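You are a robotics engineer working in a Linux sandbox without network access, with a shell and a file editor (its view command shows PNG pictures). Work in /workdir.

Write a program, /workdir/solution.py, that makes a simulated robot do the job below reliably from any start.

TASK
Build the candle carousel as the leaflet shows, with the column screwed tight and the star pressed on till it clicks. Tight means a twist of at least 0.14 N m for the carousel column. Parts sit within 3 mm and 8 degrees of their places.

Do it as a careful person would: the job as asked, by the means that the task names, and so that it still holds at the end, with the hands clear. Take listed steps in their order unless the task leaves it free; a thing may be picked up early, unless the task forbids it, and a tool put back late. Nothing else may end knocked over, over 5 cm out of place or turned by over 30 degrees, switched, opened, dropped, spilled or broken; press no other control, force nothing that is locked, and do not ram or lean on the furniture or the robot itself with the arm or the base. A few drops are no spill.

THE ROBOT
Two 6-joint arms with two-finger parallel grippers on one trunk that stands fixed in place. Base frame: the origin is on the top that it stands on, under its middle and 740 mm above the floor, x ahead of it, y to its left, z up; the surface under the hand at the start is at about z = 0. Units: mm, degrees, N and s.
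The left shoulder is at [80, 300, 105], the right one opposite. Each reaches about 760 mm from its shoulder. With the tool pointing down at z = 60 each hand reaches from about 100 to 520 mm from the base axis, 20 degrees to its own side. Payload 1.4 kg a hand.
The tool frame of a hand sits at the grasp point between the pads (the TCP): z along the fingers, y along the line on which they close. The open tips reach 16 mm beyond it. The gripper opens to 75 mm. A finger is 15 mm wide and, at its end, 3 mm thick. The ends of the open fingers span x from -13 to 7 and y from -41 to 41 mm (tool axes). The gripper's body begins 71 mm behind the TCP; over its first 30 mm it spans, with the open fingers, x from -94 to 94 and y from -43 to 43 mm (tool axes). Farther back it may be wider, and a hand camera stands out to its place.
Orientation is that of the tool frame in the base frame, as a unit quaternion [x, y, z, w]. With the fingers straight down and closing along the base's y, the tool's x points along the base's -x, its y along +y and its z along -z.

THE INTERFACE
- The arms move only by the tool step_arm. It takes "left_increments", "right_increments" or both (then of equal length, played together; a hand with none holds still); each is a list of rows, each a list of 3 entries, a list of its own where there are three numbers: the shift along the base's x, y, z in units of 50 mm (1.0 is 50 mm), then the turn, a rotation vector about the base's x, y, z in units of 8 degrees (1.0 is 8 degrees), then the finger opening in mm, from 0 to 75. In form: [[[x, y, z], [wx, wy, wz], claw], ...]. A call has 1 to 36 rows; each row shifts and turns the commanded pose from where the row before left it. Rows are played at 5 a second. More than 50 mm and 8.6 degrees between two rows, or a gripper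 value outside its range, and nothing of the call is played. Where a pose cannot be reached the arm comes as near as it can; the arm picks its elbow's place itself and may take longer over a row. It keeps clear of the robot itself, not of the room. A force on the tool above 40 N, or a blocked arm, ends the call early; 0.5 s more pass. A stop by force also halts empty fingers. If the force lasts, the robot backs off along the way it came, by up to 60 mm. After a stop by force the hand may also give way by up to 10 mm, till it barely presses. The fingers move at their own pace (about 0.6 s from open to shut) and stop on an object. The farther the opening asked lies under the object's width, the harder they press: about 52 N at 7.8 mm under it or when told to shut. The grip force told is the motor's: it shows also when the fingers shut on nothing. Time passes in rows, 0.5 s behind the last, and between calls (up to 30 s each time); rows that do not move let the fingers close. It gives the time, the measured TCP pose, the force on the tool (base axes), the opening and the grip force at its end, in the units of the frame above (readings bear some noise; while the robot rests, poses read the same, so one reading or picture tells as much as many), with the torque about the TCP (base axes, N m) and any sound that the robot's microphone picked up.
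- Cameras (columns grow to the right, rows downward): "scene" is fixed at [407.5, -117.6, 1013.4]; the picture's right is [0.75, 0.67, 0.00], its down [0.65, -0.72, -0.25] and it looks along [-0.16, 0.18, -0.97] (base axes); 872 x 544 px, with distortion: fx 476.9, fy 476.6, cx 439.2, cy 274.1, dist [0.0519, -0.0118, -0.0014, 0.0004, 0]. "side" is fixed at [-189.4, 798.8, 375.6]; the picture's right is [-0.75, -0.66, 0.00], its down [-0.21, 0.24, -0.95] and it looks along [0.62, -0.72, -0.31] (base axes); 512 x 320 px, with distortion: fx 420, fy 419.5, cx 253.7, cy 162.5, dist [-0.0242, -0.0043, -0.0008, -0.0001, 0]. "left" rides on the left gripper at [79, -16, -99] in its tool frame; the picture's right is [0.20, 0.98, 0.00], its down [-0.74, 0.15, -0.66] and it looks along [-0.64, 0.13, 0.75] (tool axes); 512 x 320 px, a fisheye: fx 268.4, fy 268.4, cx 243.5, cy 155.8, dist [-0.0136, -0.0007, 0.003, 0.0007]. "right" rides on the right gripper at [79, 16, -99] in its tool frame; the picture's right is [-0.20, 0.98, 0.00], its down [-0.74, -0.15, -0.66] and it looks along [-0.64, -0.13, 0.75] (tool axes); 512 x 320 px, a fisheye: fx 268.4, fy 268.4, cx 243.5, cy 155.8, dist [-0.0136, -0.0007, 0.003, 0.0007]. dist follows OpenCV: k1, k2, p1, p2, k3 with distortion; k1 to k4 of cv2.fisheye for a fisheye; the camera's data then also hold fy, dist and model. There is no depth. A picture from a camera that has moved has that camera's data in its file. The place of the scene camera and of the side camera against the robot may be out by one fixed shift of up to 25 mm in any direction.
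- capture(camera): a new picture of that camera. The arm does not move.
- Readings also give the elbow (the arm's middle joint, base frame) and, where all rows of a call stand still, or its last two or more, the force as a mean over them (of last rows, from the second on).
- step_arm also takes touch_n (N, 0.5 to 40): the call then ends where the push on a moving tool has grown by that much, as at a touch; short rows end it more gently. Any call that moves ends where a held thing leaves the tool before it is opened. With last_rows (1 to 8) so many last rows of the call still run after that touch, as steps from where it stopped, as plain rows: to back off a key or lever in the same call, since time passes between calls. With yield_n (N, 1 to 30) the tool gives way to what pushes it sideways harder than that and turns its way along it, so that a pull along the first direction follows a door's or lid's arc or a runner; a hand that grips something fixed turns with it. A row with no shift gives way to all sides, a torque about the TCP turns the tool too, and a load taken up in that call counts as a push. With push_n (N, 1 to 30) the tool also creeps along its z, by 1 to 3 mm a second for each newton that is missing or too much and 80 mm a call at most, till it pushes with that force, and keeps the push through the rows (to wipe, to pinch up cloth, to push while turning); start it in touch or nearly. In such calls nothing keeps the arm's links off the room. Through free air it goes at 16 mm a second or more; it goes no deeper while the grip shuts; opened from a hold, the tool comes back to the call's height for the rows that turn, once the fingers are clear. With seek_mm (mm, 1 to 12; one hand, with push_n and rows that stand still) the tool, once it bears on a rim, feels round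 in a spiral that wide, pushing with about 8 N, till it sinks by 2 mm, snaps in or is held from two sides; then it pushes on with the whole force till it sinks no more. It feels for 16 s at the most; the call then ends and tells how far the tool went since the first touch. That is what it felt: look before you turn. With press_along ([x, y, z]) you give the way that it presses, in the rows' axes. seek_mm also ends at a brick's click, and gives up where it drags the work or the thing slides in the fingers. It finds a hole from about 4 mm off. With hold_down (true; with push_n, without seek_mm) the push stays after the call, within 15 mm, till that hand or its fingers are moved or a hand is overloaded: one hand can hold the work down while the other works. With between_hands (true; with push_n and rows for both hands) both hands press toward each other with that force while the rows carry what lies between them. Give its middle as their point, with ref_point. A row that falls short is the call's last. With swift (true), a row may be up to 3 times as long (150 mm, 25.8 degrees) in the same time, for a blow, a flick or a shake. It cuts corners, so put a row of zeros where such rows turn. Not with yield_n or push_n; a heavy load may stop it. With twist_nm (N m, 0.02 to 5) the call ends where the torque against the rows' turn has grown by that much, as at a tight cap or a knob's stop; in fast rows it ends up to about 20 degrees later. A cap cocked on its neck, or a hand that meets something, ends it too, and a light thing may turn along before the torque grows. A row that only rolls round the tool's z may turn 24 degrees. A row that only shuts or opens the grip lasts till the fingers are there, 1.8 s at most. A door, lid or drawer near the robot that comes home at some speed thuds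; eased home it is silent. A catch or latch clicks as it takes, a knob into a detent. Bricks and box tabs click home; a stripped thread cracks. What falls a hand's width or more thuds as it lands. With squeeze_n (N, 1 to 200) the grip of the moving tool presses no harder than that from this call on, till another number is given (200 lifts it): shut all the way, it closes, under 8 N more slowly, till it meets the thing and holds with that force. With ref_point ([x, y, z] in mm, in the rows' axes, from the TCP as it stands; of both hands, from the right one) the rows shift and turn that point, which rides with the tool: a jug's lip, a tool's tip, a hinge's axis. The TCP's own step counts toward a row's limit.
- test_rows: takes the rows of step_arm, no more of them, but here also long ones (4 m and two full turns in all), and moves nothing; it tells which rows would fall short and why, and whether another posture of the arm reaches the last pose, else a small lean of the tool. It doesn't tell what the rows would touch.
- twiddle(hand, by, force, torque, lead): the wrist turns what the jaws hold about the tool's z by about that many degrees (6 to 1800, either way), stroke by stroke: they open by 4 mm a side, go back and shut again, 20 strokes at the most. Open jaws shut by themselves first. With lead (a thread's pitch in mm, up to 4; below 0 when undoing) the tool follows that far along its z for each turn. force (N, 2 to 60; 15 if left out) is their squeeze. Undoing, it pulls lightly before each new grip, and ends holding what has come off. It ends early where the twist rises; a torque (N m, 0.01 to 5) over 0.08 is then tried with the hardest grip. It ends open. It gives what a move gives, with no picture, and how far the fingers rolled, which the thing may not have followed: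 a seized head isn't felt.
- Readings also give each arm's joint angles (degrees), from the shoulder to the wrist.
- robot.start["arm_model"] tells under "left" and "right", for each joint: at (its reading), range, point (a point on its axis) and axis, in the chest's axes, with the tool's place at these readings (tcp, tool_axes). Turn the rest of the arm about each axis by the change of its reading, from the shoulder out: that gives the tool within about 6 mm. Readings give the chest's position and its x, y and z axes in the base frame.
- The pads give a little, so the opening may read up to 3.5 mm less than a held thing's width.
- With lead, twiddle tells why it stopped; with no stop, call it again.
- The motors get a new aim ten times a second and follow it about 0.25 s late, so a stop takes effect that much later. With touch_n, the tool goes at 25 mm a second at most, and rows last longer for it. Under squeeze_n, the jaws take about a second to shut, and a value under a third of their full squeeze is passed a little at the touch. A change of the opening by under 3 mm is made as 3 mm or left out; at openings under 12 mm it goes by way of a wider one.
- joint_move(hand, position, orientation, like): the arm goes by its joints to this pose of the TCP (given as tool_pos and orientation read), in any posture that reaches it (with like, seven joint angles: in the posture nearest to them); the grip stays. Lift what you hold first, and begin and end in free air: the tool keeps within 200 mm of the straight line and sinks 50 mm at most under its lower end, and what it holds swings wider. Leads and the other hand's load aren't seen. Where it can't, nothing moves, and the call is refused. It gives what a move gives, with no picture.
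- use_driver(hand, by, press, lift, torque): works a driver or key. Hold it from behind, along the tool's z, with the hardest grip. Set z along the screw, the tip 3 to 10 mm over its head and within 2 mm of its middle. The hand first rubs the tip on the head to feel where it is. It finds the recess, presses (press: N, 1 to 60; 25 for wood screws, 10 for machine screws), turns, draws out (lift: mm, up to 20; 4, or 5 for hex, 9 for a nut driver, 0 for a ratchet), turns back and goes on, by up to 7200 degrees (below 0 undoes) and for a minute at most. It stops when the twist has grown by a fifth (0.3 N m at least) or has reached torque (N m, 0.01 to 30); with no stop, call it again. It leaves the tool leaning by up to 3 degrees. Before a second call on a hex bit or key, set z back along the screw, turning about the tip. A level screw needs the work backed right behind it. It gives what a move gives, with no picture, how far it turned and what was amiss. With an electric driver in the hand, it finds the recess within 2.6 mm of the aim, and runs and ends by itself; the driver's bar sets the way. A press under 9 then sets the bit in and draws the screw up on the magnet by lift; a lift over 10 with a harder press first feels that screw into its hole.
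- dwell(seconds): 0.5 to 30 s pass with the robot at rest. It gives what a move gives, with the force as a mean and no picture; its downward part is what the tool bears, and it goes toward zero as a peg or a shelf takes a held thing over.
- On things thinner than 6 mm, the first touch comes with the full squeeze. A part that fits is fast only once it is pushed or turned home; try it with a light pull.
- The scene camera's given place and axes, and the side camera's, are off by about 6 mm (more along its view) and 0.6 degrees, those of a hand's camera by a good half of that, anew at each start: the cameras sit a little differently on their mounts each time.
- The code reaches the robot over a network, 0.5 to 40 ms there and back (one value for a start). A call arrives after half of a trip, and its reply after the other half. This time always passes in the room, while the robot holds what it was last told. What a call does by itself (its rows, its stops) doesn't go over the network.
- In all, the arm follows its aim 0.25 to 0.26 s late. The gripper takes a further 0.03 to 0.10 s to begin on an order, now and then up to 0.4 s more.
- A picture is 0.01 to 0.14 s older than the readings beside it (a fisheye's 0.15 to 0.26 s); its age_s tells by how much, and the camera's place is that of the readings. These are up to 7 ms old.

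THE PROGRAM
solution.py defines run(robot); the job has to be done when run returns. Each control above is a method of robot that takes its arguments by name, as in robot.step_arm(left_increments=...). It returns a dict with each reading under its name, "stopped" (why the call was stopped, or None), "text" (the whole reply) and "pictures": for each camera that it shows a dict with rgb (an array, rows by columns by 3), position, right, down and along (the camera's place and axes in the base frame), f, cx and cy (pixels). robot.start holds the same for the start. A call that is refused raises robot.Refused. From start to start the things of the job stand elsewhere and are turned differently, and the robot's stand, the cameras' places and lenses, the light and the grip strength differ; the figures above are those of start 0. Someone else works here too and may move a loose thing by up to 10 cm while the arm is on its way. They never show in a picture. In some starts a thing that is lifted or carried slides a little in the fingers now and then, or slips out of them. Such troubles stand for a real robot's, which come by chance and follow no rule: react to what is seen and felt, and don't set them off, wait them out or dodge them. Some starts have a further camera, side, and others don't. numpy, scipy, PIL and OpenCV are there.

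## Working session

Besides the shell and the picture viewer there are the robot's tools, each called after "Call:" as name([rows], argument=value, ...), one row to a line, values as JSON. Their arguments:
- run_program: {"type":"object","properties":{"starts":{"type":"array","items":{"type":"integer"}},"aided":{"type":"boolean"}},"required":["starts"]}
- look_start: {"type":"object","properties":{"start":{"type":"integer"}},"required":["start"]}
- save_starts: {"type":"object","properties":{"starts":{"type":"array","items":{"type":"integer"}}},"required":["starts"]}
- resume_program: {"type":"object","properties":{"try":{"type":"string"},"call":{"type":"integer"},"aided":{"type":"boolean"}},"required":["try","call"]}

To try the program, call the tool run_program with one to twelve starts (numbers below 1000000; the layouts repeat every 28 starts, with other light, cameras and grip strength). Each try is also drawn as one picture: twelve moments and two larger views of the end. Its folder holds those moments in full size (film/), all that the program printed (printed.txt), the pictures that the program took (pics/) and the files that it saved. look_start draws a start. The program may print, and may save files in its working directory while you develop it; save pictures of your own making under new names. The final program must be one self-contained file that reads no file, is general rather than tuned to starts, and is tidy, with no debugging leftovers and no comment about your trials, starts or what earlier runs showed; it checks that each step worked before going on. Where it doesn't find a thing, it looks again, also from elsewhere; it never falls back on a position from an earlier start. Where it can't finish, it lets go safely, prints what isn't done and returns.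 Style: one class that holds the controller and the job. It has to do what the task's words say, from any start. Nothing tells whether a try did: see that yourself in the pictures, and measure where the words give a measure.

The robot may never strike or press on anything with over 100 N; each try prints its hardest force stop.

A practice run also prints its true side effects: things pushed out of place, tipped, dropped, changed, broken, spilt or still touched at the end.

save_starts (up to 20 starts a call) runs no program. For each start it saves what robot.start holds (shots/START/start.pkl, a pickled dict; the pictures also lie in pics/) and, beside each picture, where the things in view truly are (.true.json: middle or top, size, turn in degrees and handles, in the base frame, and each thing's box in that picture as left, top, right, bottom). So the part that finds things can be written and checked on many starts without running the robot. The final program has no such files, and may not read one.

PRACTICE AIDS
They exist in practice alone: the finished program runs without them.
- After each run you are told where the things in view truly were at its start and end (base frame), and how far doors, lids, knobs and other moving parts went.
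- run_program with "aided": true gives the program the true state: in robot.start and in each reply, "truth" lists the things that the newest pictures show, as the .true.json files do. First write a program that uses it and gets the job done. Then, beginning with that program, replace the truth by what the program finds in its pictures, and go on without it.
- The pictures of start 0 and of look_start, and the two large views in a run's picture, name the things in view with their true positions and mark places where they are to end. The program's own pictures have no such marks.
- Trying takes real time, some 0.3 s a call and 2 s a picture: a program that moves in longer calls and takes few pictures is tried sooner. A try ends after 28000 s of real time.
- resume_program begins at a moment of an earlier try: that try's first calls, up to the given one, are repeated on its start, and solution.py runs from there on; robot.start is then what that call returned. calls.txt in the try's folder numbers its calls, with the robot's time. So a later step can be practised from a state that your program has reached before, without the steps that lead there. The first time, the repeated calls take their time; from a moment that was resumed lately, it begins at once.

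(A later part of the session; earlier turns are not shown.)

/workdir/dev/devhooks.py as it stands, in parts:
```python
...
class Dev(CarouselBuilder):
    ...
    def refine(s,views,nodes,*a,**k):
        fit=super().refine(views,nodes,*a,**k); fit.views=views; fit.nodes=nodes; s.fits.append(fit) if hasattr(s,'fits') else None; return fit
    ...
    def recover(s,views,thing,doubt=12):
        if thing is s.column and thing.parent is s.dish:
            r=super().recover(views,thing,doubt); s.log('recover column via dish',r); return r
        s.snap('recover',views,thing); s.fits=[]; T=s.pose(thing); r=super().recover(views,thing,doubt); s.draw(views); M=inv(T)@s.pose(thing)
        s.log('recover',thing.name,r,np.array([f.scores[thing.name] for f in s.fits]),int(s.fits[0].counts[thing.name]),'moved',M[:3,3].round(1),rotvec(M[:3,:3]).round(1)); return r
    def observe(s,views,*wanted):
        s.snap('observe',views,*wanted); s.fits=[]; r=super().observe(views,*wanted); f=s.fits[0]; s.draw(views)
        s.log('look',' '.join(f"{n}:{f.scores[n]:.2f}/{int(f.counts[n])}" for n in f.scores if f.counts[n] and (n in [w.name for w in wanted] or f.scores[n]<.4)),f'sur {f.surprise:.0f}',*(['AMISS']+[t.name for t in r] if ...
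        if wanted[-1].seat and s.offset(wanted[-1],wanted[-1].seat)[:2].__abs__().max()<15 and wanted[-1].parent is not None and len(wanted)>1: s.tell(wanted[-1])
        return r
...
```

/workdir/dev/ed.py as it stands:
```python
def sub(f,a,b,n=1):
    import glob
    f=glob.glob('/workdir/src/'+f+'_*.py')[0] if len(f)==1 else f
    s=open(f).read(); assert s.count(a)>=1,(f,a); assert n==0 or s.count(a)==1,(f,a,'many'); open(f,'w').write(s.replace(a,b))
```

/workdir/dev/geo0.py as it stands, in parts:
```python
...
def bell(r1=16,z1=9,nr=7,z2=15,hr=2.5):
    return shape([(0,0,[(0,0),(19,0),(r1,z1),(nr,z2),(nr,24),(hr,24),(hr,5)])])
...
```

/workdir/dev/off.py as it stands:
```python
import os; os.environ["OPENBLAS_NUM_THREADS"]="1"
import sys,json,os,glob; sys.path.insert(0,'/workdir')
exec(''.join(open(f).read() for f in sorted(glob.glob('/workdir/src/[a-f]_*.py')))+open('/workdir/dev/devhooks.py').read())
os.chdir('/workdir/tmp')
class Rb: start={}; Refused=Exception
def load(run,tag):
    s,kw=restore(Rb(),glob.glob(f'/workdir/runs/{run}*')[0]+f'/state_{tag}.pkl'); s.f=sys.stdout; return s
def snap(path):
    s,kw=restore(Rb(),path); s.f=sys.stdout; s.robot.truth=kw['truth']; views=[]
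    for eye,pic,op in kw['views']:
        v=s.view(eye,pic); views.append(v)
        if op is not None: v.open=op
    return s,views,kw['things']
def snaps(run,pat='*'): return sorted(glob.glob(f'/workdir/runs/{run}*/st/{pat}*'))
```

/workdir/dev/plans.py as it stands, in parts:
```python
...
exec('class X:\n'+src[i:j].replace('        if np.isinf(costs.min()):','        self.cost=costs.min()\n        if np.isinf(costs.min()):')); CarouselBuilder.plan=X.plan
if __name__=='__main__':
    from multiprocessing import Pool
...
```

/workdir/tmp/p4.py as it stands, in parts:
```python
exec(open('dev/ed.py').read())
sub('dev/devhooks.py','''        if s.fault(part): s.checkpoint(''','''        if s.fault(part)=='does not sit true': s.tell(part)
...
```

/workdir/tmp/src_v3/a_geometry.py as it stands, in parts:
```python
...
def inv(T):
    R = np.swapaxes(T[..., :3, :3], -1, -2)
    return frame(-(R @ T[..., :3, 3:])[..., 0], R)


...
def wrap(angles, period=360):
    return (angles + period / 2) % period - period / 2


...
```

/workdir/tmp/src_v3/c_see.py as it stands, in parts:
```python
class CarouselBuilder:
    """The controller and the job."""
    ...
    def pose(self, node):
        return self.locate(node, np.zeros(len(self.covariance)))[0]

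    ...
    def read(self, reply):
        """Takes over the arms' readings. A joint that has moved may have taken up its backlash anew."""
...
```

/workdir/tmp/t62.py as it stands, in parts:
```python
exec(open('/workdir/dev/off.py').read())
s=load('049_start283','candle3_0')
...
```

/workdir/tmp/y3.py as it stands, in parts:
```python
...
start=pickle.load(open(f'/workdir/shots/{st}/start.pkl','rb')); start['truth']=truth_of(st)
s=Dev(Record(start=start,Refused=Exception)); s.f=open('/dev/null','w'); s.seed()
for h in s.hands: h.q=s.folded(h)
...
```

Call:
run_program(starts=[2024,376,377,378,379,380,381,382,383,384,385,386], aided=true)

```text
start 2024: the program ran to its end; ended at 1412 s after 841 calls; force stops 0; side effects: none; picture: runs/052_start2024/film.png
truly, at the start (base frame, mm): carousel dish middle [311.0, -28.0, 21.0], turned -13.0 degrees; short red candle middle [220.0, 266.0, 51.0], turned -90.0 degrees; short red candle middle [220.0, 222.0, 51.0], turned -90.0 degrees; short red candle middle [220.0, 178.0, 51.0], turned -90.0 degrees; short red candle middle [220.0, 134.0, 51.0], turned -90.0 degrees; bell yoke middle [250.0, -194.0, 23.0], turned -169.0 degrees; chime bell middle [172.0, -463.0, 17.0], turned -160.0 degrees; chime bell middle [208.0, -266.0, 20.0], turned 110.0 degrees; carousel collar middle [289.0, 297.0, 19.0], turned -139.0 degrees; vane wheel middle [399.0, -400.0, 20.0], turned 75.0 degrees; carousel column middle [380.0, -195.0, 97.0], turned -90.0 degrees; top star middle [359.0, 177.0, 15.0], turned 7.0 degrees; candle rack middle [220.0, 200.0, 18.0], turned -90.0 degrees; carousel leaflet middle [548.0, 95.0, 133.0], turned -91.0 degrees; blue prep board middle [290.0, -50.0, 4.0],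 turned -90.0 degrees
truly, at the end (base frame, mm): carousel dish middle [312.0, -29.0, 21.0], turned -14.0 degrees; short red candle middle [281.0, 25.0, 54.0], turned -127.0 degrees; short red candle middle [259.0, -61.0, 54.0], turned -133.0 degrees; short red candle middle [365.0, 3.0, 54.0], turned -59.0 degrees; short red candle middle [344.0, -82.0, 54.0], turned -121.0 degrees; bell yoke middle [313.0, -29.0, 137.0], turned -104.0 degrees; chime bell middle [325.0, 20.0, 141.0], turned -19.0 degrees; chime bell middle [301.0, -77.0, 141.0], turned -158.0 degrees; carousel collar middle [312.0, -29.0, 153.0], turned 176.0 degrees; vane wheel middle [313.0, -29.0, 176.0], turned 121.0 degrees; carousel column middle [312.0, -29.0, 111.0], turned -75.0 degrees; top star middle [312.0, -29.0, 215.0], turned 76.0 degrees; candle rack middle [220.0, 199.0, 18.0], turned -90.0 degrees; blue prep board middle [290.0, -50.0, 4.0], turned -90.0 degrees
bell: something is in the way of the left hand
wheel: the right hand was held up: stopped in row 6 (right hand): the held thing left the tool; the commanded pose is now the measured one
yoke: no grip brings the yoke to its place
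yoke: no grip brings the yoke to its place
yoke: no grip brings the yoke to its place
yoke: no grip brings the yoke to its place
yoke: no grip brings the yoke to its place
yoke: no grip brings the yoke to its place
yoke: no grip brings the yoke to its place
Not done: the yoke does not sit true

start 376: the program ran to its end; ended at 1275 s after 736 calls; force stops 0; side effects: none; picture: runs/052_start376/film.png
truly, at the start (base frame, mm): carousel dish middle [327.0, 92.0, 21.0], turned -89.0 degrees; short red candle middle [249.0, 406.0, 51.0], turned -89.0 degrees; short red candle middle [250.0, 362.0, 51.0], turned -89.0 degrees; short red candle middle [251.0, 318.0, 51.0], turned -89.0 degrees; short red candle middle [252.0, 274.0, 51.0], turned -89.0 degrees; bell yoke middle [184.0, -26.0, 23.0], turned 98.0 degrees; chime bell middle [180.0, -221.0, 19.0], turned 84.0 degrees; chime bell middle [212.0, -298.0, 20.0], turned 41.0 degrees; carousel collar middle [334.0, 414.0, 19.0], turned 95.0 degrees; vane wheel middle [427.0, -175.0, 20.0], turned 166.0 degrees; carousel column middle [421.0, -51.0, 97.0], turned -89.0 degrees; top star middle [441.0, 225.0, 15.0], turned -12.0 degrees; candle rack middle [251.0, 340.0, 18.0], turned -89.0 degrees; carousel leaflet middle [598.0, 342.0, 133.0], turned -92.0 degrees; blue prep board middle [327.0, 92.0, 4.0], turned -89.0 degrees
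truly, at the end (base frame, mm): carousel dish middle [327.0, 92.0, 21.0], turned -89.0 degrees; short red candle middle [283.0, 136.0, 54.0], turned 170.0 degrees; short red candle middle [284.0, 48.0, 54.0], turned 106.0 degrees; short red candle middle [370.0, 137.0, 54.0], turned -59.0 degrees; short red candle middle [372.0, 50.0, 54.0], turned -121.0 degrees; bell yoke middle [328.0, 93.0, 137.0], turned 91.0 degrees; chime bell middle [329.0, 43.0, 141.0], turned -165.0 degrees; chime bell middle [328.0, 143.0, 141.0], turned 117.0 degrees; carousel collar middle [328.0, 92.0, 153.0], turned 34.0 degrees; vane wheel middle [328.0, 92.0, 176.0], turned -179.0 degrees; carousel column middle [327.0, 92.0, 111.0], turned -58.0 degrees; top star middle [327.0, 92.0, 215.0], turned 90.0 degrees; candle rack middle [251.0, 339.0, 18.0], turned -88.0 degrees; blue prep board middle [327.0, 92.0, 4.0], turned -89.0 degrees; carousel leaflet middle [598.0, 342.0, 133.0], turned -92.0 degrees
The carousel is built.

start 377: the program ran to its end; ended at 1252 s after 739 calls; force stops 0; side effects: none; picture: runs/052_start377/film.png
truly, at the start (base frame, mm): carousel dish middle [340.0, 100.0, 21.0], turned -90.0 degrees; short red candle middle [270.0, 416.0, 51.0], turned -90.0 degrees; short red candle middle [270.0, 372.0, 51.0], turned -90.0 degrees; short red candle middle [270.0, 328.0, 51.0], turned -90.0 degrees; short red candle middle [270.0, 284.0, 51.0], turned -90.0 degrees; bell yoke middle [181.0, -117.0, 20.0], turned -75.0 degrees; chime bell middle [461.0, -113.0, 20.0], turned 57.0 degrees; chime bell middle [347.0, -151.0, 20.0], turned -104.0 degrees; carousel collar middle [324.0, 395.0, 19.0], turned 113.0 degrees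; vane wheel middle [479.0, -238.0, 20.0], turned -116.0 degrees; carousel column middle [430.0, -45.0, 97.0], turned -90.0 degrees; top star middle [429.0, 428.0, 15.0], turned -166.0 degrees; candle rack middle [270.0, 350.0, 18.0], turned -90.0 degrees; carousel leaflet middle [606.0, 348.0, 133.0], turned -91.0 degrees; blue prep board middle [340.0, 100.0, 4.0], turned -90.0 degrees
truly, at the end (base frame, mm): carousel dish middle [340.0, 100.0, 21.0], turned -90.0 degrees; short red candle middle [297.0, 144.0, 54.0], turned -171.0 degrees; short red candle middle [296.0, 57.0, 54.0], turned 105.0 degrees; short red candle middle [384.0, 144.0, 54.0], turned -47.0 degrees; short red candle middle [384.0, 56.0, 54.0], turned -120.0 degrees; bell yoke middle [340.0, 100.0, 137.0], turned 1.0 degrees; chime bell middle [390.0, 102.0, 141.0], turned 121.0 degrees; chime bell middle [291.0, 99.0, 141.0], turned -72.0 degrees; carousel collar middle [341.0, 100.0, 153.0], turned 69.0 degrees; vane wheel middle [341.0, 101.0, 176.0], turned -91.0 degrees; carousel column middle [340.0, 100.0, 111.0], turned -61.0 degrees; top star middle [340.0, 100.0, 215.0], turned -1.0 degrees; candle rack middle [270.0, 349.0, 18.0], turned -90.0 degrees; blue prep board middle [340.0, 100.0, 4.0], turned -90.0 degrees; carousel leaflet middle [606.0, 348.0, 133.0], turned -91.0 degrees
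yoke: the yoke is not where it was
The carousel is built.

start 378: the program ran to its end; ended at 1214 s after 747 calls; force stops 0; side effects: none; picture: runs/052_start378/film.png
truly, at the start (base frame, mm): carousel dish middle [338.0, 39.0, 21.0], turned 99.0 degrees; short red candle middle [263.0, 336.0, 51.0], turned -91.0 degrees; short red candle middle [262.0, 292.0, 51.0], turned -91.0 degrees; short red candle middle [261.0, 248.0, 51.0], turned -91.0 degrees; short red candle middle [259.0, 204.0, 51.0], turned -91.0 degrees; bell yoke middle [182.0, -203.0, 23.0], turned 28.0 degrees; chime bell middle [180.0, -32.0, 20.0], turned 47.0 degrees; chime bell middle [232.0, -277.0, 20.0], turned -25.0 degrees; carousel collar middle [443.0, 373.0, 19.0], turned -79.0 degrees; vane wheel middle [412.0, -241.0, 20.0], turned -148.0 degrees; carousel column middle [411.0, -129.0, 97.0], turned -91.0 degrees; top star middle [386.0, 273.0, 15.0], turned 151.0 degrees; candle rack middle [261.0, 270.0, 18.0], turned -91.0 degrees; carousel leaflet middle [588.0, 200.0, 133.0], turned -90.0 degrees; blue prep board middle [325.0, 18.0, 4.0], turned -91.0 degrees
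truly, at the end (base frame, mm): carousel dish middle [339.0, 39.0, 21.0], turned 99.0 degrees; short red candle middle [289.0, 75.0, 54.0], turned -156.0 degrees; short red candle middle [375.0, 89.0, 54.0], turned -36.0 degrees; short red candle middle [302.0, -12.0, 54.0], turned -112.0 degrees; short red candle middle [389.0, 2.0, 54.0], turned -96.0 degrees; bell yoke middle [339.0, 38.0, 137.0], turned 99.0 degrees; chime bell middle [346.0, -11.0, 141.0], turned 24.0 degrees; chime bell middle [332.0, 87.0, 141.0], turned 14.0 degrees; carousel collar middle [339.0, 38.0, 153.0], turned -146.0 degrees; vane wheel middle [339.0, 39.0, 176.0], turned -127.0 degrees; carousel column middle [339.0, 39.0, 111.0], turned -97.0 degrees; top star middle [339.0, 39.0, 215.0], turned 99.0 degrees; candle rack middle [261.0, 268.0, 18.0], turned -91.0 degrees; carousel leaflet middle [588.0, 200.0, 133.0], turned -90.0 degrees; blue prep board middle [325.0, 18.0, 4.0], turned -91.0 degrees
star: the star has turned in the left hand
The carousel is built.

start 379: the program ran to its end; ended at 1471 s after 859 calls; force stops 0; side effects: none; picture: runs/052_start379/film.png
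truly, at the start (base frame, mm): carousel dish middle [336.0, 108.0, 21.0], turned -90.0 degrees; short red candle middle [266.0, 423.0, 51.0], turned -90.0 degrees; short red candle middle [266.0, 379.0, 51.0], turned -90.0 degrees; short red candle middle [266.0, 335.0, 51.0], turned -90.0 degrees; short red candle middle [266.0, 291.0, 51.0], turned -90.0 degrees; bell yoke middle [291.0, -79.0, 23.0], turned 76.0 degrees; chime bell middle [193.0, -110.0, 20.0], turned 57.0 degrees; chime bell middle [235.0, -289.0, 20.0], turned 124.0 degrees; carousel collar middle [352.0, 287.0, 19.0], turned 80.0 degrees; vane wheel middle [483.0, -166.0, 20.0], turned -102.0 degrees; carousel column middle [427.0, -37.0, 97.0], turned -90.0 degrees; top star middle [355.0, 344.0, 15.0], turned -28.0 degrees; candle rack middle [266.0, 357.0, 18.0], turned -90.0 degrees; carousel leaflet middle [600.0, 235.0, 133.0], turned -90.0 degrees; blue prep board middle [336.0, 108.0, 4.0], turned -90.0 degrees
truly, at the end (base frame, mm): carousel dish middle [337.0, 110.0, 21.0], turned -91.0 degrees; short red candle middle [294.0, 154.0, 54.0], turned -167.0 degrees; short red candle middle [293.0, 66.0, 54.0], turned -171.0 degrees; short red candle middle [381.0, 153.0, 54.0], turned -149.0 degrees; short red candle middle [380.0, 66.0, 54.0], turned -121.0 degrees; bell yoke middle [337.0, 109.0, 137.0], turned 91.0 degrees; chime bell middle [337.0, 159.0, 141.0], turned 117.0 degrees; chime bell middle [338.0, 59.0, 141.0], turned -161.0 degrees; carousel collar middle [337.0, 109.0, 153.0], turned 64.0 degrees; vane wheel middle [337.0, 110.0, 176.0], turned -45.0 degrees; carousel column middle [337.0, 110.0, 111.0], turned -68.0 degrees; top star middle [337.0, 110.0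, 215.0], turned 90.0 degrees; candle rack middle [264.0, 357.0, 18.0], turned -91.0 degrees; blue prep board middle [337.0, 108.0, 4.0], turned -90.0 degrees
star: the left hand was held up: stopped in row 6 (left hand): the held thing left the tool; the commanded pose is now the measured one
The carousel is built.

start 380: the program ran to its end; ended at 1317 s after 789 calls; force stops 0; side effects: none; picture: runs/052_start380/film.png
truly, at the start (base frame, mm): carousel dish middle [340.0, 100.0, 21.0], turned -90.0 degrees; short red candle middle [270.0, 416.0, 51.0], turned -90.0 degrees; short red candle middle [270.0, 372.0, 51.0], turned -90.0 degrees; short red candle middle [270.0, 328.0, 51.0], turned -90.0 degrees; short red candle middle [270.0, 284.0, 51.0], turned -90.0 degrees; bell yoke middle [309.0, -116.0, 23.0], turned -89.0 degrees; chime bell middle [202.0, -200.0, 20.0], turned 5.0 degrees; chime bell middle [329.0, -264.0, 20.0], turned 75.0 degrees; carousel collar middle [442.0, 457.0, 19.0], turned -68.0 degrees; vane wheel middle [447.0, -191.0, 20.0], turned 114.0 degrees; carousel column middle [430.0, -45.0, 97.0], turned -90.0 degrees; top star middle [372.0, 311.0, 15.0], turned 40.0 degrees; candle rack middle [270.0, 350.0, 18.0], turned -90.0 degrees; carousel leaflet middle [599.0, 311.0, 133.0], turned -90.0 degrees; blue prep board middle [340.0, 100.0, 4.0], turned -90.0 degrees
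truly, at the end (base frame, mm): carousel dish middle [340.0, 101.0, 21.0], turned -91.0 degrees; short red candle middle [297.0, 146.0, 54.0], turned -167.0 degrees; short red candle middle [295.0, 59.0, 54.0], turned 105.0 degrees; short red candle middle [385.0, 144.0, 54.0], turned -59.0 degrees; short red candle middle [383.0, 56.0, 54.0], turned -121.0 degrees; bell yoke middle [340.0, 101.0, 137.0], turned -91.0 degrees; chime bell middle [339.0, 51.0, 141.0], turned 78.0 degrees; chime bell middle [341.0, 150.0, 141.0], turned 103.0 degrees; carousel collar middle [341.0, 101.0, 153.0], turned -170.0 degrees; vane wheel middle [341.0, 101.0, 176.0], turned 133.0 degrees; carousel column middle [340.0, 101.0, 111.0], turned -62.0 degrees; top star middle [340.0, 101.0, 215.0], turned 88.0 degrees; candle rack middle [270.0, 350.0, 18.0], turned -90.0 degrees; blue prep board middle [340.0, 100.0, 4.0], turned -90.0 degrees; carousel leaflet middle [599.0, 311.0, 133.0], turned -90.0 degrees
collar: the collar is not where it was
The carousel is built.

start 381: the program ran to its end; ended at 1279 s after 770 calls; force stops 0; side effects: none; picture: runs/052_start381/film.png
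truly, at the start (base frame, mm): carousel dish middle [340.0, 0.0, 21.0], turned -90.0 degrees; short red candle middle [270.0, 316.0, 51.0], turned -90.0 degrees; short red candle middle [270.0, 272.0, 51.0], turned -90.0 degrees; short red candle middle [270.0, 228.0, 51.0], turned -90.0 degrees; short red candle middle [270.0, 184.0, 51.0], turned -90.0 degrees; bell yoke middle [304.0, -211.0, 23.0], turned -107.0 degrees; chime bell middle [214.0, -360.0, 20.0], turned -13.0 degrees; chime bell middle [314.0, -372.0, 20.0], turned 116.0 degrees; carousel collar middle [451.0, 135.0, 19.0], turned -134.0 degrees; vane wheel middle [421.0, -235.0, 20.0], turned 178.0 degrees; carousel column middle [430.0, -145.0, 97.0], turned -90.0 degrees; top star middle [372.0, 386.0, 15.0], turned -102.0 degrees; candle rack middle [270.0, 250.0, 18.0], turned -90.0 degrees; carousel leaflet middle [591.0, 217.0, 133.0], turned -90.0 degrees; blue prep board middle [340.0, 0.0, 4.0], turned -90.0 degrees
truly, at the end (base frame, mm): carousel dish middle [341.0, -1.0, 21.0], turned -91.0 degrees; short red candle middle [299.0, 44.0, 54.0], turned -103.0 degrees; short red candle middle [386.0, 42.0, 54.0], turned -60.0 degrees; short red candle middle [297.0, -44.0, 54.0], turned -103.0 degrees; short red candle middle [384.0, -46.0, 54.0], turned -92.0 degrees; bell yoke middle [342.0, -1.0, 137.0], turned -92.0 degrees; chime bell middle [343.0, 50.0, 141.0], turned 150.0 degrees; chime bell middle [340.0, -50.0, 141.0], turned -169.0 degrees; carousel collar middle [341.0, -1.0, 153.0], turned -151.0 degrees; vane wheel middle [341.0, -1.0, 176.0], turned -136.0 degrees; carousel column middle [341.0, -1.0, 111.0], turned -77.0 degrees; top star middle [341.0, -1.0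, 215.0], turned 89.0 degrees; candle rack middle [269.0, 250.0, 18.0], turned -90.0 degrees; carousel leaflet middle [591.0, 217.0, 133.0], turned -90.0 degrees
The carousel is built.

start 382: the program ran to its end; ended at 1235 s after 754 calls; force stops 0; side effects: none; picture: runs/052_start382/film.png
truly, at the start (base frame, mm): carousel dish middle [365.0, 36.0, 21.0], turned 163.0 degrees; short red candle middle [270.0, 316.0, 51.0], turned -90.0 degrees; short red candle middle [270.0, 272.0, 51.0], turned -90.0 degrees; short red candle middle [270.0, 228.0, 51.0], turned -90.0 degrees; short red candle middle [270.0, 184.0, 51.0], turned -90.0 degrees; bell yoke middle [219.0, -228.0, 23.0], turned 113.0 degrees; chime bell middle [203.0, -411.0, 17.0], turned 167.0 degrees; chime bell middle [291.0, -346.0, 20.0], turned -178.0 degrees; carousel collar middle [467.0, 166.0, 19.0], turned -82.0 degrees; vane wheel middle [439.0, -287.0, 20.0], turned -176.0 degrees; carousel column middle [430.0, -145.0, 97.0], turned -90.0 degrees; top star middle [451.0, 299.0, 15.0], turned -54.0 degrees; candle rack middle [270.0, 250.0, 18.0], turned -90.0 degrees; carousel leaflet middle [597.0, 181.0, 133.0], turned -92.0 degrees; blue prep board middle [340.0, 0.0, 4.0], turned -90.0 degrees
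truly, at the end (base frame, mm): carousel dish middle [366.0, 35.0, 21.0], turned 162.0 degrees; short red candle middle [338.0, 91.0, 54.0], turned -169.0 degrees; short red candle middle [311.0, 7.0, 54.0], turned -108.0 degrees; short red candle middle [421.0, 64.0, 54.0], turned -62.0 degrees; short red candle middle [394.0, -20.0, 54.0], turned -108.0 degrees; bell yoke middle [366.0, 35.0, 137.0], turned 162.0 degrees; chime bell middle [414.0, 19.0, 141.0], turned -19.0 degrees; chime bell middle [318.0, 50.0, 141.0], turned -92.0 degrees; carousel collar middle [367.0, 35.0, 153.0], turned -101.0 degrees; vane wheel middle [367.0, 36.0, 176.0], turned -152.0 degrees; carousel column middle [366.0, 35.0, 111.0], turned -80.0 degrees; top star middle [366.0, 35.0, 215.0], turned 161.0 degrees; candle rack middle [270.0, 249.0, 18.0], turned -90.0 degrees
The carousel is built.

start 383: the program ran to its end; ended at 1293 s after 758 calls; force stops 0; side effects: none; picture: runs/052_start383/film.png
truly, at the start (base frame, mm): carousel dish middle [349.0, 183.0, 21.0], turned 10.0 degrees; short red candle middle [247.0, 492.0, 51.0], turned -89.0 degrees; short red candle middle [248.0, 448.0, 51.0], turned -89.0 degrees; short red candle middle [248.0, 404.0, 51.0], turned -89.0 degrees; short red candle middle [249.0, 360.0, 51.0], turned -89.0 degrees; bell yoke middle [180.0, 60.0, 23.0], turned -75.0 degrees; chime bell middle [197.0, -234.0, 18.0], turned 70.0 degrees; chime bell middle [306.0, -89.0, 20.0], turned -10.0 degrees; carousel collar middle [440.0, 421.0, 19.0], turned 103.0 degrees; vane wheel middle [197.0, -110.0, 20.0], turned -7.0 degrees; carousel column middle [414.0, 33.0, 97.0], turned -89.0 degrees; top star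 middle [351.0, 378.0, 15.0], turned 136.0 degrees; blue prep board middle [322.0, 177.0, 4.0], turned -89.0 degrees; carousel leaflet middle [603.0, 286.0, 133.0], turned -90.0 degrees; candle rack middle [248.0, 426.0, 18.0], turned -89.0 degrees
truly, at the end (base frame, mm): carousel dish middle [349.0, 184.0, 21.0], turned 9.0 degrees; short red candle middle [299.0, 220.0, 54.0], turned -172.0 degrees; short red candle middle [312.0, 134.0, 54.0], turned 114.0 degrees; short red candle middle [385.0, 234.0, 54.0], turned -156.0 degrees; short red candle middle [399.0, 147.0, 54.0], turned 173.0 degrees; bell yoke middle [348.0, 184.0, 137.0], turned 9.0 degrees; chime bell middle [299.0, 176.0, 141.0], turned 124.0 degrees; chime bell middle [397.0, 192.0, 141.0], turned 45.0 degrees; carousel collar middle [349.0, 183.0, 153.0], turned 68.0 degrees; vane wheel middle [349.0, 184.0, 176.0], turned 54.0 degrees; carousel column middle [349.0, 184.0, 111.0], turned -80.0 degrees; top star middle [349.0, 184.0, 215.0], turned 8.0 degrees; candle rack middle [248.0, 425.0, 18.0], turned -89.0 degrees; blue prep board middle [322.0, 177.0, 4.0], turned -89.0 degrees; carousel leaflet middle [603.0, 286.0, 133.0], turned -90.0 degrees
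The carousel is built.

start 384: the program ran to its end; ended at 1339 s after 785 calls; force stops 0; side effects: none; picture: runs/052_start384/film.png
truly, at the start (base frame, mm): carousel dish middle [328.0, 123.0, 21.0], turned 96.0 degrees; short red candle middle [245.0, 429.0, 51.0], turned -90.0 degrees; short red candle middle [245.0, 385.0, 51.0], turned -90.0 degrees; short red candle middle [245.0, 341.0, 51.0], turned -90.0 degrees; short red candle middle [245.0, 297.0, 51.0], turned -90.0 degrees; bell yoke middle [254.0, -84.0, 23.0], turned 136.0 degrees; chime bell middle [191.0, -192.0, 20.0], turned -104.0 degrees; chime bell middle [404.0, -265.0, 20.0], turned 131.0 degrees; carousel collar middle [325.0, 403.0, 19.0], turned -74.0 degrees; vane wheel middle [296.0, -260.0, 20.0], turned -178.0 degrees; carousel column middle [406.0, -32.0, 97.0], turned -90.0 degrees; top star middle [372.0, 378.0, 15.0], turned -147.0 degrees; candle rack middle [245.0, 363.0, 18.0], turned -90.0 degrees; carousel leaflet middle [588.0, 370.0, 133.0], turned -92.0 degrees; blue prep board middle [316.0, 113.0, 4.0], turned -90.0 degrees
truly, at the end (base frame, mm): carousel dish middle [328.0, 124.0, 21.0], turned 96.0 degrees; short red candle middle [280.0, 163.0, 54.0], turned -160.0 degrees; short red candle middle [288.0, 76.0, 54.0], turned 112.0 degrees; short red candle middle [367.0, 171.0, 54.0], turned -55.0 degrees; short red candle middle [376.0, 84.0, 54.0], turned -117.0 degrees; bell yoke middle [328.0, 124.0, 137.0], turned -174.0 degrees; chime bell middle [378.0, 129.0, 141.0], turned -23.0 degrees; chime bell middle [279.0, 118.0, 141.0], turned -165.0 degrees; carousel collar middle [328.0, 123.0, 153.0], turned -140.0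 degrees; vane wheel middle [328.0, 124.0, 176.0], turned -130.0 degrees; carousel column middle [328.0, 124.0, 111.0], turned -70.0 degrees; top star middle [328.0, 124.0, 215.0], turned 6.0 degrees; candle rack middle [244.0, 362.0, 18.0], turned -90.0 degrees; blue prep board middle [316.0, 113.0, 4.0], turned -90.0 degrees; carousel leaflet middle [588.0, 370.0, 133.0], turned -92.0 degrees
The carousel is built.

start 385: the program ran to its end; ended at 1266 s after 749 calls; force stops 0; side effects: none; picture: runs/052_start385/film.png
truly, at the start (base frame, mm): carousel dish middle [340.0, 0.0, 21.0], turned -90.0 degrees; short red candle middle [270.0, 316.0, 51.0], turned -90.0 degrees; short red candle middle [270.0, 272.0, 51.0], turned -90.0 degrees; short red candle middle [270.0, 228.0, 51.0], turned -90.0 degrees; short red candle middle [270.0, 184.0, 51.0], turned -90.0 degrees; bell yoke middle [191.0, -237.0, 23.0], turned -87.0 degrees; chime bell middle [286.0, -238.0, 20.0], turned -139.0 degrees; chime bell middle [290.0, -408.0, 18.0], turned 18.0 degrees; carousel collar middle [388.0, 131.0, 19.0], turned -154.0 degrees; vane wheel middle [456.0, -324.0, 20.0], turned -106.0 degrees; carousel column middle [430.0, -145.0, 97.0], turned -90.0 degrees; top star middle [422.0, 172.0, 15.0], turned -166.0 degrees; candle rack middle [270.0, 250.0, 18.0], turned -90.0 degrees; carousel leaflet middle [592.0, 220.0, 133.0], turned -91.0 degrees; blue prep board middle [340.0, 0.0, 4.0], turned -90.0 degrees
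truly, at the end (base frame, mm): carousel dish middle [341.0, 0.0, 21.0], turned -90.0 degrees; short red candle middle [297.0, 44.0, 54.0], turned -108.0 degrees; short red candle middle [384.0, 44.0, 54.0], turned -46.0 degrees; short red candle middle [297.0, -44.0, 54.0], turned -104.0 degrees; short red candle middle [385.0, -44.0, 54.0], turned -89.0 degrees; bell yoke middle [341.0, 0.0, 137.0], turned -91.0 degrees; chime bell middle [342.0, 49.0, 141.0], turned -108.0 degrees; chime bell middle [341.0, -50.0, 141.0], turned 128.0 degrees; carousel collar middle [341.0, 0.0, 153.0], turned 180.0 degrees; vane wheel middle [341.0, 0.0, 176.0], turned -46.0 degrees; carousel column middle [341.0, 0.0, 111.0], turned -90.0 degrees; top star middle [341.0, 0.0, 215.0], turned 90.0 degrees; candle rack middle [269.0, 249.0, 18.0], turned -90.0 degrees; carousel leaflet middle [592.0, 220.0, 133.0], turned -91.0 degrees
The carousel is built.

start 386: the program ran to its end; ended at 1206 s after 720 calls; force stops 0; side effects: none; picture: runs/052_start386/film.png
truly, at the start (base frame, mm): carousel dish middle [340.0, 100.0, 21.0], turned -90.0 degrees; short red candle middle [270.0, 416.0, 51.0], turned -90.0 degrees; short red candle middle [270.0, 372.0, 51.0], turned -90.0 degrees; short red candle middle [270.0, 328.0, 51.0], turned -90.0 degrees; short red candle middle [270.0, 284.0, 51.0], turned -90.0 degrees; bell yoke middle [238.0, -126.0, 23.0], turned -70.0 degrees; chime bell middle [314.0, -270.0, 20.0], turned -112.0 degrees; chime bell middle [393.0, -279.0, 20.0], turned 138.0 degrees; carousel collar middle [375.0, 381.0, 19.0], turned 83.0 degrees; vane wheel middle [410.0, -170.0, 20.0], turned -90.0 degrees; carousel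 column middle [430.0, -45.0, 97.0], turned -90.0 degrees; top star middle [451.0, 310.0, 15.0], turned 36.0 degrees; candle rack middle [270.0, 350.0, 18.0], turned -90.0 degrees; carousel leaflet middle [593.0, 324.0, 133.0], turned -89.0 degrees; blue prep board middle [340.0, 100.0, 4.0], turned -90.0 degrees
truly, at the end (base frame, mm): carousel dish middle [340.0, 101.0, 21.0], turned -91.0 degrees; short red candle middle [297.0, 145.0, 54.0], turned -168.0 degrees; short red candle middle [296.0, 57.0, 54.0], turned 105.0 degrees; short red candle middle [384.0, 144.0, 54.0], turned -34.0 degrees; short red candle middle [383.0, 56.0, 54.0], turned -122.0 degrees; bell yoke middle [340.0, 101.0, 137.0], turned -91.0 degrees; chime bell middle [341.0, 151.0, 141.0], turned -82.0 degrees; chime bell middle [340.0, 51.0, 141.0], turned -179.0 degrees; carousel collar middle [340.0, 101.0, 153.0], turned 50.0 degrees; vane wheel middle [340.0, 100.0, 176.0], turned -90.0 degrees; carousel column middle [340.0, 101.0, 111.0], turned -62.0 degrees; top star middle [340.0, 101.0, 215.0], turned 89.0 degrees; candle rack middle [269.0, 349.0, 18.0], turned -91.0 degrees; blue prep board middle [340.0, 100.0, 4.0], turned -90.0 degrees; carousel leaflet middle [593.0, 324.0, 133.0], turned -89.0 degrees
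The carousel is built.
```

```bash
cd /workdir && cp tmp/solution_v3.py solution.py; sed -n '/> inspect/,$p' runs/052_start2024/log.txt | tac | sed '/> click/q' | tac | cut -c1-260 | head -32; ls runs/052_start2024/ov | tail -14 | tr '\n' ' '; ls runs/052_start2024/st | tail -22 | tr '\n' ' '
```

```text
 806   163   > click right hand star
 812   163      reply ['heard: snap']
 813   163   > release right hand column
 817   163   look star:0.62/153 rack:0.32/12 bell 2:0.31/8 sur 2
 817   163   offset [ 0.9  0.6 -0.2] rot [ 0.5 -0.7 -0.2] F  [('star', [312.0, -29.0, 215.0], 76.0, 0)]
 817   163  > inspect
 823   164   recover yoke True [0.63 0.63 0.62 0.6 ] 83 moved [ 0.1  0.2 -0.1] [ 0.6  0.6 -1.1]
 823   164   look dish:0.58/475 star:0.67/89 wheel:0.58/202 collar:0.33/9 bell 2:0.60/83 bell:0.71/49 yoke:0.63/83 candle 4:0.55/49 candle 3:0.81/41 candle 2:0.77/41 column:0.51/99 sur 2
 823   164   offset [-0.   0.  -0.2] rot [ 0.1  0.1 -0. ] F  [('column', [312.0, -29.0, 111.0], -75.0, 0)]
 828   165   recover yoke True [0.5  0.55 0.57 0.47] 66 moved [0.2 0.2 0. ] [-0.5  0.  -5.4]
 828   165   look dish:0.59/481 star:0.51/86 wheel:0.55/209 collar:0.29/10 bell 2:0.51/40 bell:0.32/86 yoke:0.57/58 candle 4:0.79/40 candle 3:0.58/51 candle 2:0.51/12 candle:0.63/44 column:0.51/104 sur 5
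 828   165   offset [-0.   0.  -0.2] rot [ 0.1  0.1 -0. ] F  [('column', [312.0, -29.0, 111.0], -75.0, 0)]
 828   165  offset [ 0.2 -0.7  0.5] rot [ 1.5  0.8 -5.9] F  [('yoke', [313.0, -29.0, 137.0], -104.0, 0)]
 828   165  CHECKPOINT yoke_2 call 828
 828   165  > mount yoke
 828   165   > find yoke
 831   165    look yoke:0.45/79 candle 2:0.21/7 collar:0.23/12 bell:0.28/131 bell 2:0.31/47 sur 4
 831   166   !! RuntimeError('no grip brings the yoke to its place') 
 831   166  > back_off
 831   166  > mount yoke
 831   166   > find yoke
 832   166    look yoke:0.52/79 candle 2:0.21/7 collar:0.32/13 bell:0.28/131 bell 2:0.32/48 column:0.39/132 sur 1
 832   166   !! RuntimeError('no grip brings the yoke to its place') 
 832   166  > back_off
 832   166  > mount yoke
 832   166   > find yoke
 833   166    look yoke:0.51/79 candle 2:0.22/7 collar:0.32/13 bell:0.28/130 bell 2:0.31/50 sur 1
 833   167   !! RuntimeError('no grip brings the yoke to its place') 
 833   167  > back_off
 833   167  > mount yoke
 833   167   > find yoke
 835   167    look yoke:0.53/64 collar:0.27/9 bell:0.30/99 sur 1
0803r.jpg 0805l.jpg 0806r.jpg 0816l.jpg 0817r.jpg 0823l.jpg 0828r.jpg 0831r.jpg 0832r.jpg 0833r.jpg 0835r.jpg 0837r.jpg 0838r.jpg 0839r.jpg 0775_0_observe_star.pkl 0778_0_observe_star.pkl 0782_0_observe_star.pkl 0788_0_observe_star.pkl 0792_0_observe_star.pkl 0792_0_recover_star.pkl 0794_0_observe_star.pkl 0798_0_observe_star.pkl 0803_0_observe_star.pkl 0806_0_observe_star.pkl 0817_0_observe_star.pkl 0823_0_observe_column.pkl 0823_0_recover_yoke.pkl 0828_0_observe_column.pkl 0828_0_recover_yoke.pkl 0831_0_observe_yoke.pkl 0832_0_observe_yoke.pkl 0833_0_observe_yoke.pkl 0835_0_observe_yoke.pkl 0837_0_observe_yoke.pkl 0838_0_observe_yoke.pkl 0839_0_observe_yoke.pkl 
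```

```bash
cd /workdir && sed -n '/def regain/,/def cover/p' src/c_see.py src/e_find.py | sed '/def lay/q' | cut -c1-125; sed -n '/def refine/,/def accept/p' src/c_see.py | cut -c1-125; grep -n "regain(" src/*.py | cut -c1-150
```

```text
    def regain(self, views, node, spreads, pivot, axes=np.eye(3)):
        """Searches round a node's pose, turning it about a pivot of its own, and returns the best fit."""
        dice, still = np.random.default_rng(0), np.zeros(len(self.covariance))
        screens, poses = [self.screens(view, still) for view in views], [self.pose(node)]
        for count, scale, kept in ((40000, 1, 8), (4000, 0.3, 5), (2000, 0.1, 3)):
            rated = []
            for T in poses:
                changes = ((dice.normal(size=(count, 6)) * spreads * scale).reshape(-1, 3) @ axes.T).reshape(-1, 6)
                changes[0], at = 0, carry(T, pivot)
                ratings = sum(self.scan(view, node, T, changes, at, hiding) for view, hiding in zip(views, screens))
                rated += [(ratings[i], nudge(frame(at), changes[i]) @ frame(-at) @ T)
                          for i in peaks(ratings, changes, kept if scale == 1 else 1, 7)]
            poses = [T for _, T in sorted(rated, key=lambda entry: -entry[0])[:kept]]
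        fits = []
        for moved in inv(self.pose(node.parent)) @ np.array(poses + [self.pose(node)]):
            moved = unspun(node.kind, moved, node.local)
            change = still.copy()
            change[node.slots] = np.r_[moved[:3, 3] - node.local[:3, 3], rotvec(moved[:3, :3] @ node.local[:3, :3].T)]
            fits.append(self.refine(views, [node], change, 3.0, 7))
        return max(fits, key=lambda fit: fit.scores[node.name])

    def observe(self, views, *wanted):
        """Updates the state from the wanted things and those around them; tells which wanted ones are amiss.

        The last one has to be in view; the others count only if they are.
        """
        eyes = np.array([self.pose(view.eye)[:3, 3] for view in views])
        nodes = list(wanted)
        for thing in self.things:
            near = norm(eyes - self.pose(thing)[:3, 3]).min() < 380
            if thing not in wanted and (near or thing is self.mat) and thing is not self.leaflet and not thing.lost:
                nodes.append(thing)
            if thing.parent is None:
                self.loosen(thing, (0.1, 0.1, 0.01, 0.01, 0.01, 0.05))
        fit = self.refine(views, nodes)
        built = [node.name for node in nodes if self.rides_on(node, self.dish) and not node.lost
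                 and (node is not wanted[-1] or node is self.column)]
        firm = sum((fit.scores[name] - 0.36) * fit.counts[name] for name in built) > 0
        seen = [node for node in nodes if fit.scores[node.name] > (0.2 if firm and node.name in built else CLEAR)]
        amiss = [node for node in wanted if node not in seen and (fit.counts[node.name] > 60 or node is wanted[-1])]
        if any(fit.counts[node.name] for node in nodes if node not in seen):
            fit = self.refine(views, seen, fit.change, 2.0, 4)
        self.accept(fit)
        return amiss

    # ------------------------------------------------------------ finding things

    def calibrate_eye(self, hand):
        """Finds how a camera sits on its hand from the edges of the fingers."""
        for opening in (28, 75):
            self.grip(hand, opening)
            view = self.view(hand.eye)
            shifts = grid(*[np.arange(-10, 10.1, 1.0)] * 3, [0], [0], [0])
            ratings = self.scan(view, hand, self.pose(hand), shifts) - 2e-4 * norm(shifts) ** 2
            start = np.zeros(len(self.covariance))
            start[hand.eye.slots[:3]] = -shifts[ratings.argmax(), :3] @ self.pose(hand)[:3, :3]
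            fit = self.refine([view], [hand], start, 3.0, 8)
            if fit.scores[hand.name] > 0.3:
                self.accept(fit)

    def beyond_mat(self, points):
        """How far points lie outside the mat's outline."""
        return (abs(carry(inv(self.pose(self.mat)), points)[..., :2]) - (400, 150)).max(-1)

    def leeway(self, thing):
        """How freely a thing can be raised and tilted where it is: most on the mat's edge or on another thing."""
        T, body = self.pose(thing), thing.kind.body
        if thing.parent:
            return np.array([1, 2, 2])
        if thing in (self.mat, self.leaflet):
            return np.array([0.02, 0.02, 0.02])
        skin = carry(T, body.skin)
        others = [carry(self.pose(other), other.kind.body.skin) for other in self.things
                  if other not in (thing, self.mat) and not other.parent and not other.lost]
        if thing.attempts > 1 and cKDTree(np.vstack(others)[:, :2]).query(skin[:, :2])[0].min() < 3:
            return np.array([5, 10, 10])
        beyond = self.beyond_mat(skin)
        if beyond.min() < 6 and beyond.max() > -6 and self.beyond_mat(carry(T, body.middle)) > -14:
            return np.array([3, 14, 14])
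        return np.array([0.3, 0.5, 0.5] if T[2, 2] > 0.9 else [1, 5, 5])

    def lay(self, thing, T, doubt=8):
    def refine(self, views, nodes, change=None, reach=6.0, rounds=6):
        """Fits the state to the edges in the views; it changes nothing."""
        prior = np.linalg.inv(self.covariance)
        change = np.zeros(len(prior)) if change is None else change.copy()
        edges, reaches = {}, {}
        for step in range(rounds):
            information, pull, tally = prior.copy(), -prior @ change, {node.name: np.zeros(2) for node in nodes}
            placed = {node.name: self.locate(node, change) for node in nodes}
            for view in views:
                camera, camera_twists = self.locate(view.eye, change)
                screens = self.screens(view, change) if step in (0, rounds - 3) else None
                for node in nodes:
                    key, (T, twists) = (view.eye.name, node.name), placed[node.name]
                    if screens is not None:
                        points, tangents = self.edges(view, camera, node, T, screens)
                        edges[key] = carry(inv(T), points), tangents @ T[:3, :3]
                    if len(edges[key][0]) < 6:
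                        continue
                    points, twists = carry(T, edges[key][0]), twists - camera_twists
                    pixels, normals, flow = self.imaged(view, camera, points, edges[key][1] @ T[:3, :3].T)
                    slope = np.einsum("nkj,nj->nk", flow, normals)
                    J = np.c_[slope, np.cross(points, slope) * RAD]
                    doubt = np.sqrt(np.mean(np.sum(J @ (twists @ self.covariance @ twists.T) * J, 1)))
                    within = reaches.setdefault(key, np.clip(2 * doubt, 1.5, reach)) ** max(1 - step / (rounds - 2), 0)
                    offset, clear = match(view.image, pixels, normals, within)
                    weight = clear / (1 + (offset / 0.6 / within) ** 2) / (1.2 * within ** 2) / (1 + clear.sum() / 150)
                    information += twists.T @ (J.T * weight @ J) @ twists
                    pull += twists.T @ (J.T @ (weight * offset))
                    tally[node.name] += clear @ (abs(offset) < 0.9), len(offset)
            change += np.linalg.solve(information, pull)
        return Record(change=change, information=information, surprise=change @ prior @ change,
                      scores={name: hits / max(count, 20) for name, (hits, count) in tally.items()},
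                      counts={name: count for name, (_, count) in tally.items()})

    def accept(self, fit):
src/c_see.py:219:    def regain(self, views, node, spreads, pivot, axes=np.eye(3)):
src/e_find.py:61:            fit = self.regain(views, thing, (6, 1, 6, 1, 12, 5), pivot, axes)
src/e_find.py:66:            fit = self.regain(views, thing, (doubt / 4, doubt / 4, doubt / 4, 4, 4, doubt + 2), 10 * UP)
src/e_find.py:69:            fit = self.regain(views, thing, (doubt, doubt, *self.leeway(thing), 8), thing.kind.body.middle)
src/e_find.py:177:            fit = self.regain([view], thing, (reach, reach, *self.leeway(thing), 5), body.middle)
src/e_find.py:268:            fit = self.regain(views, self.dish, (12, 12, 6, slant, slant, slant), eye)
```

```bash
cd /workdir && cat > tmp/t63.py <<'EOF'
exec(open('/workdir/dev/off.py').read())
def case(p):
    s,views,things=snap(p); s.f=open('/dev/null','w'); s.draw=lambda *a,**k:None; y=s.yoke
    if y.parent is not s.column or not any(b.parent is y for b in s.bells): return None
    tr={t['name']:t for t in s.robot.truth}
    if 'bell yoke' not in tr or 'carousel dish' not in tr: return None
    true=wrap(tr['bell yoke']['yaw']-tr['carousel dish']['yaw'],90)
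    ok=CarouselBuilder.recover(s,views,y,4); CarouselBuilder.observe(s,views,s.dish,y)
    M=inv(s.pose(s.dish))@s.pose(y)
    return p.split('runs/')[1].replace('/st/',':')[:20],int(ok),round(float(wrap(np.degrees(np.arctan2(M[1,0],M[0,0]))-true,90)),1),round(float(np.degrees(np.arccos(M[2,2]))-tr['bell yoke']['tilt']),1)
if __name__=='__main__':
    from multiprocessing import Pool
    ps=sorted(glob.glob('/workdir/runs/052_*/st/*_recover_yoke.pkl')+glob.glob('/workdir/runs/049_*/st/*_recover_yoke.pkl'))
    with Pool(3) as p: r=[x for x in p.map(case,ps) if x]
    e=np.array([x[1:] for x in r]); print(len(r),'ok',e[:,0].sum(),'yaw rms',np.sqrt((e[:,1]**2).mean()).round(2),'max',abs(e[:,1]).max(),'tilt rms',np.sqrt((e[:,2]**2).mean()).round(2),'max',abs(e[:,2]).max())
    print([x for x in r if abs(x[2])>2.2 or abs(x[3])>3 or not x[1]])
EOF
nproc; echo OLD; time timeout 270 python tmp/t63.py; cat > tmp/p5.py <<'EOF'
exec(open('dev/ed.py').read())
sub('c','''        """Searches round a node's pose, turning it about a pivot of its own, and returns the best fit."""
''','''        """Searches round a node's pose, turning it about a pivot of its own, and returns the best fit.

        The yoke is mostly hidden by what it bears, so its bells have a say too.
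        """
''')
sub('c','''        fits = []
        for moved in inv(''','''        fits, nodes = [], [node] + [bell for bell in self.bells if bell.parent is node and not bell.lost]
        for moved in inv(''')
sub('c','''self.refine(views, [node], change, 3.0, 7))
        return max(fits, key=lambda fit: fit.scores[node.name])''','''self.refine(views, nodes, change, 3.0, 7))
        return max(fits, key=lambda fit: sum(fit.scores.values()))''')
EOF
python tmp/p5.py; echo NEW; time timeout 280 python tmp/t63.py
```

```text
2
OLD
148 ok 148.0 yaw rms 1.29 max 7.5 tilt rms 1.01 max 3.4
[('049_start311:0722_0_', 1, -2.8, 0.9), ('049_start339:0743_0_', 1, -2.5, 2.0), ('052_start2024:0599_0', 1, -6.2, 0.4), ('052_start2024:0828_0', 1, -5.7, 1.6), ('052_start377:0550_0_', 1, -2.3, 2.7), ('052_start379:0857_0_', 1, 0.8, 3.4), ('052_start383:0567_0_', 1, -2.6, 1.5), ('052_start384:0576_0_', 1, -7.5, 2.2), ('052_start384:0778_0_', 1, -4.3, 2.1)]
NEW
148 ok 148.0 yaw rms 0.72 max 2.1 tilt rms 0.87 max 2.2
[]
real	0m48.343s
user	1m28.198s
sys	0m3.929s

real	0m51.761s
user	1m36.779s
sys	0m3.247s
```

```bash
cd /workdir && grep -n "self.bells *=\|self.bells," src/c_see.py; ./final.sh && cp solution.py tmp/solution_v4.py && rm -rf tmp/src_v4 && cp -r src tmp/src_v4 && md5sum solution.py && awk 'length>120' solution.py | wc -l && diff tmp/solution_v3.py solution.py
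```

```text
19:        self.wheel, self.yoke, self.star, self.collar, *self.bells, self.column = map(
0456d6d7d5324270d41749f609150440  solution.py
0
753c753,756
<         """Searches round a node's pose, turning it about a pivot of its own, and returns the best fit."""
---
>         """Searches round a node's pose, turning it about a pivot of its own, and returns the best fit.
> 
>         The yoke is mostly hidden by what it bears, so its bells have a say too.
>         """
765c768
<         fits = []
---
>         fits, nodes = [], [node] + [bell for bell in self.bells if bell.parent is node and not bell.lost]
770,771c773,774
<             fits.append(self.refine(views, [node], change, 3.0, 7))
<         return max(fits, key=lambda fit: fit.scores[node.name])
---
>             fits.append(self.refine(views, nodes, change, 3.0, 7))
>         return max(fits, key=lambda fit: sum(fit.scores.values()))
```

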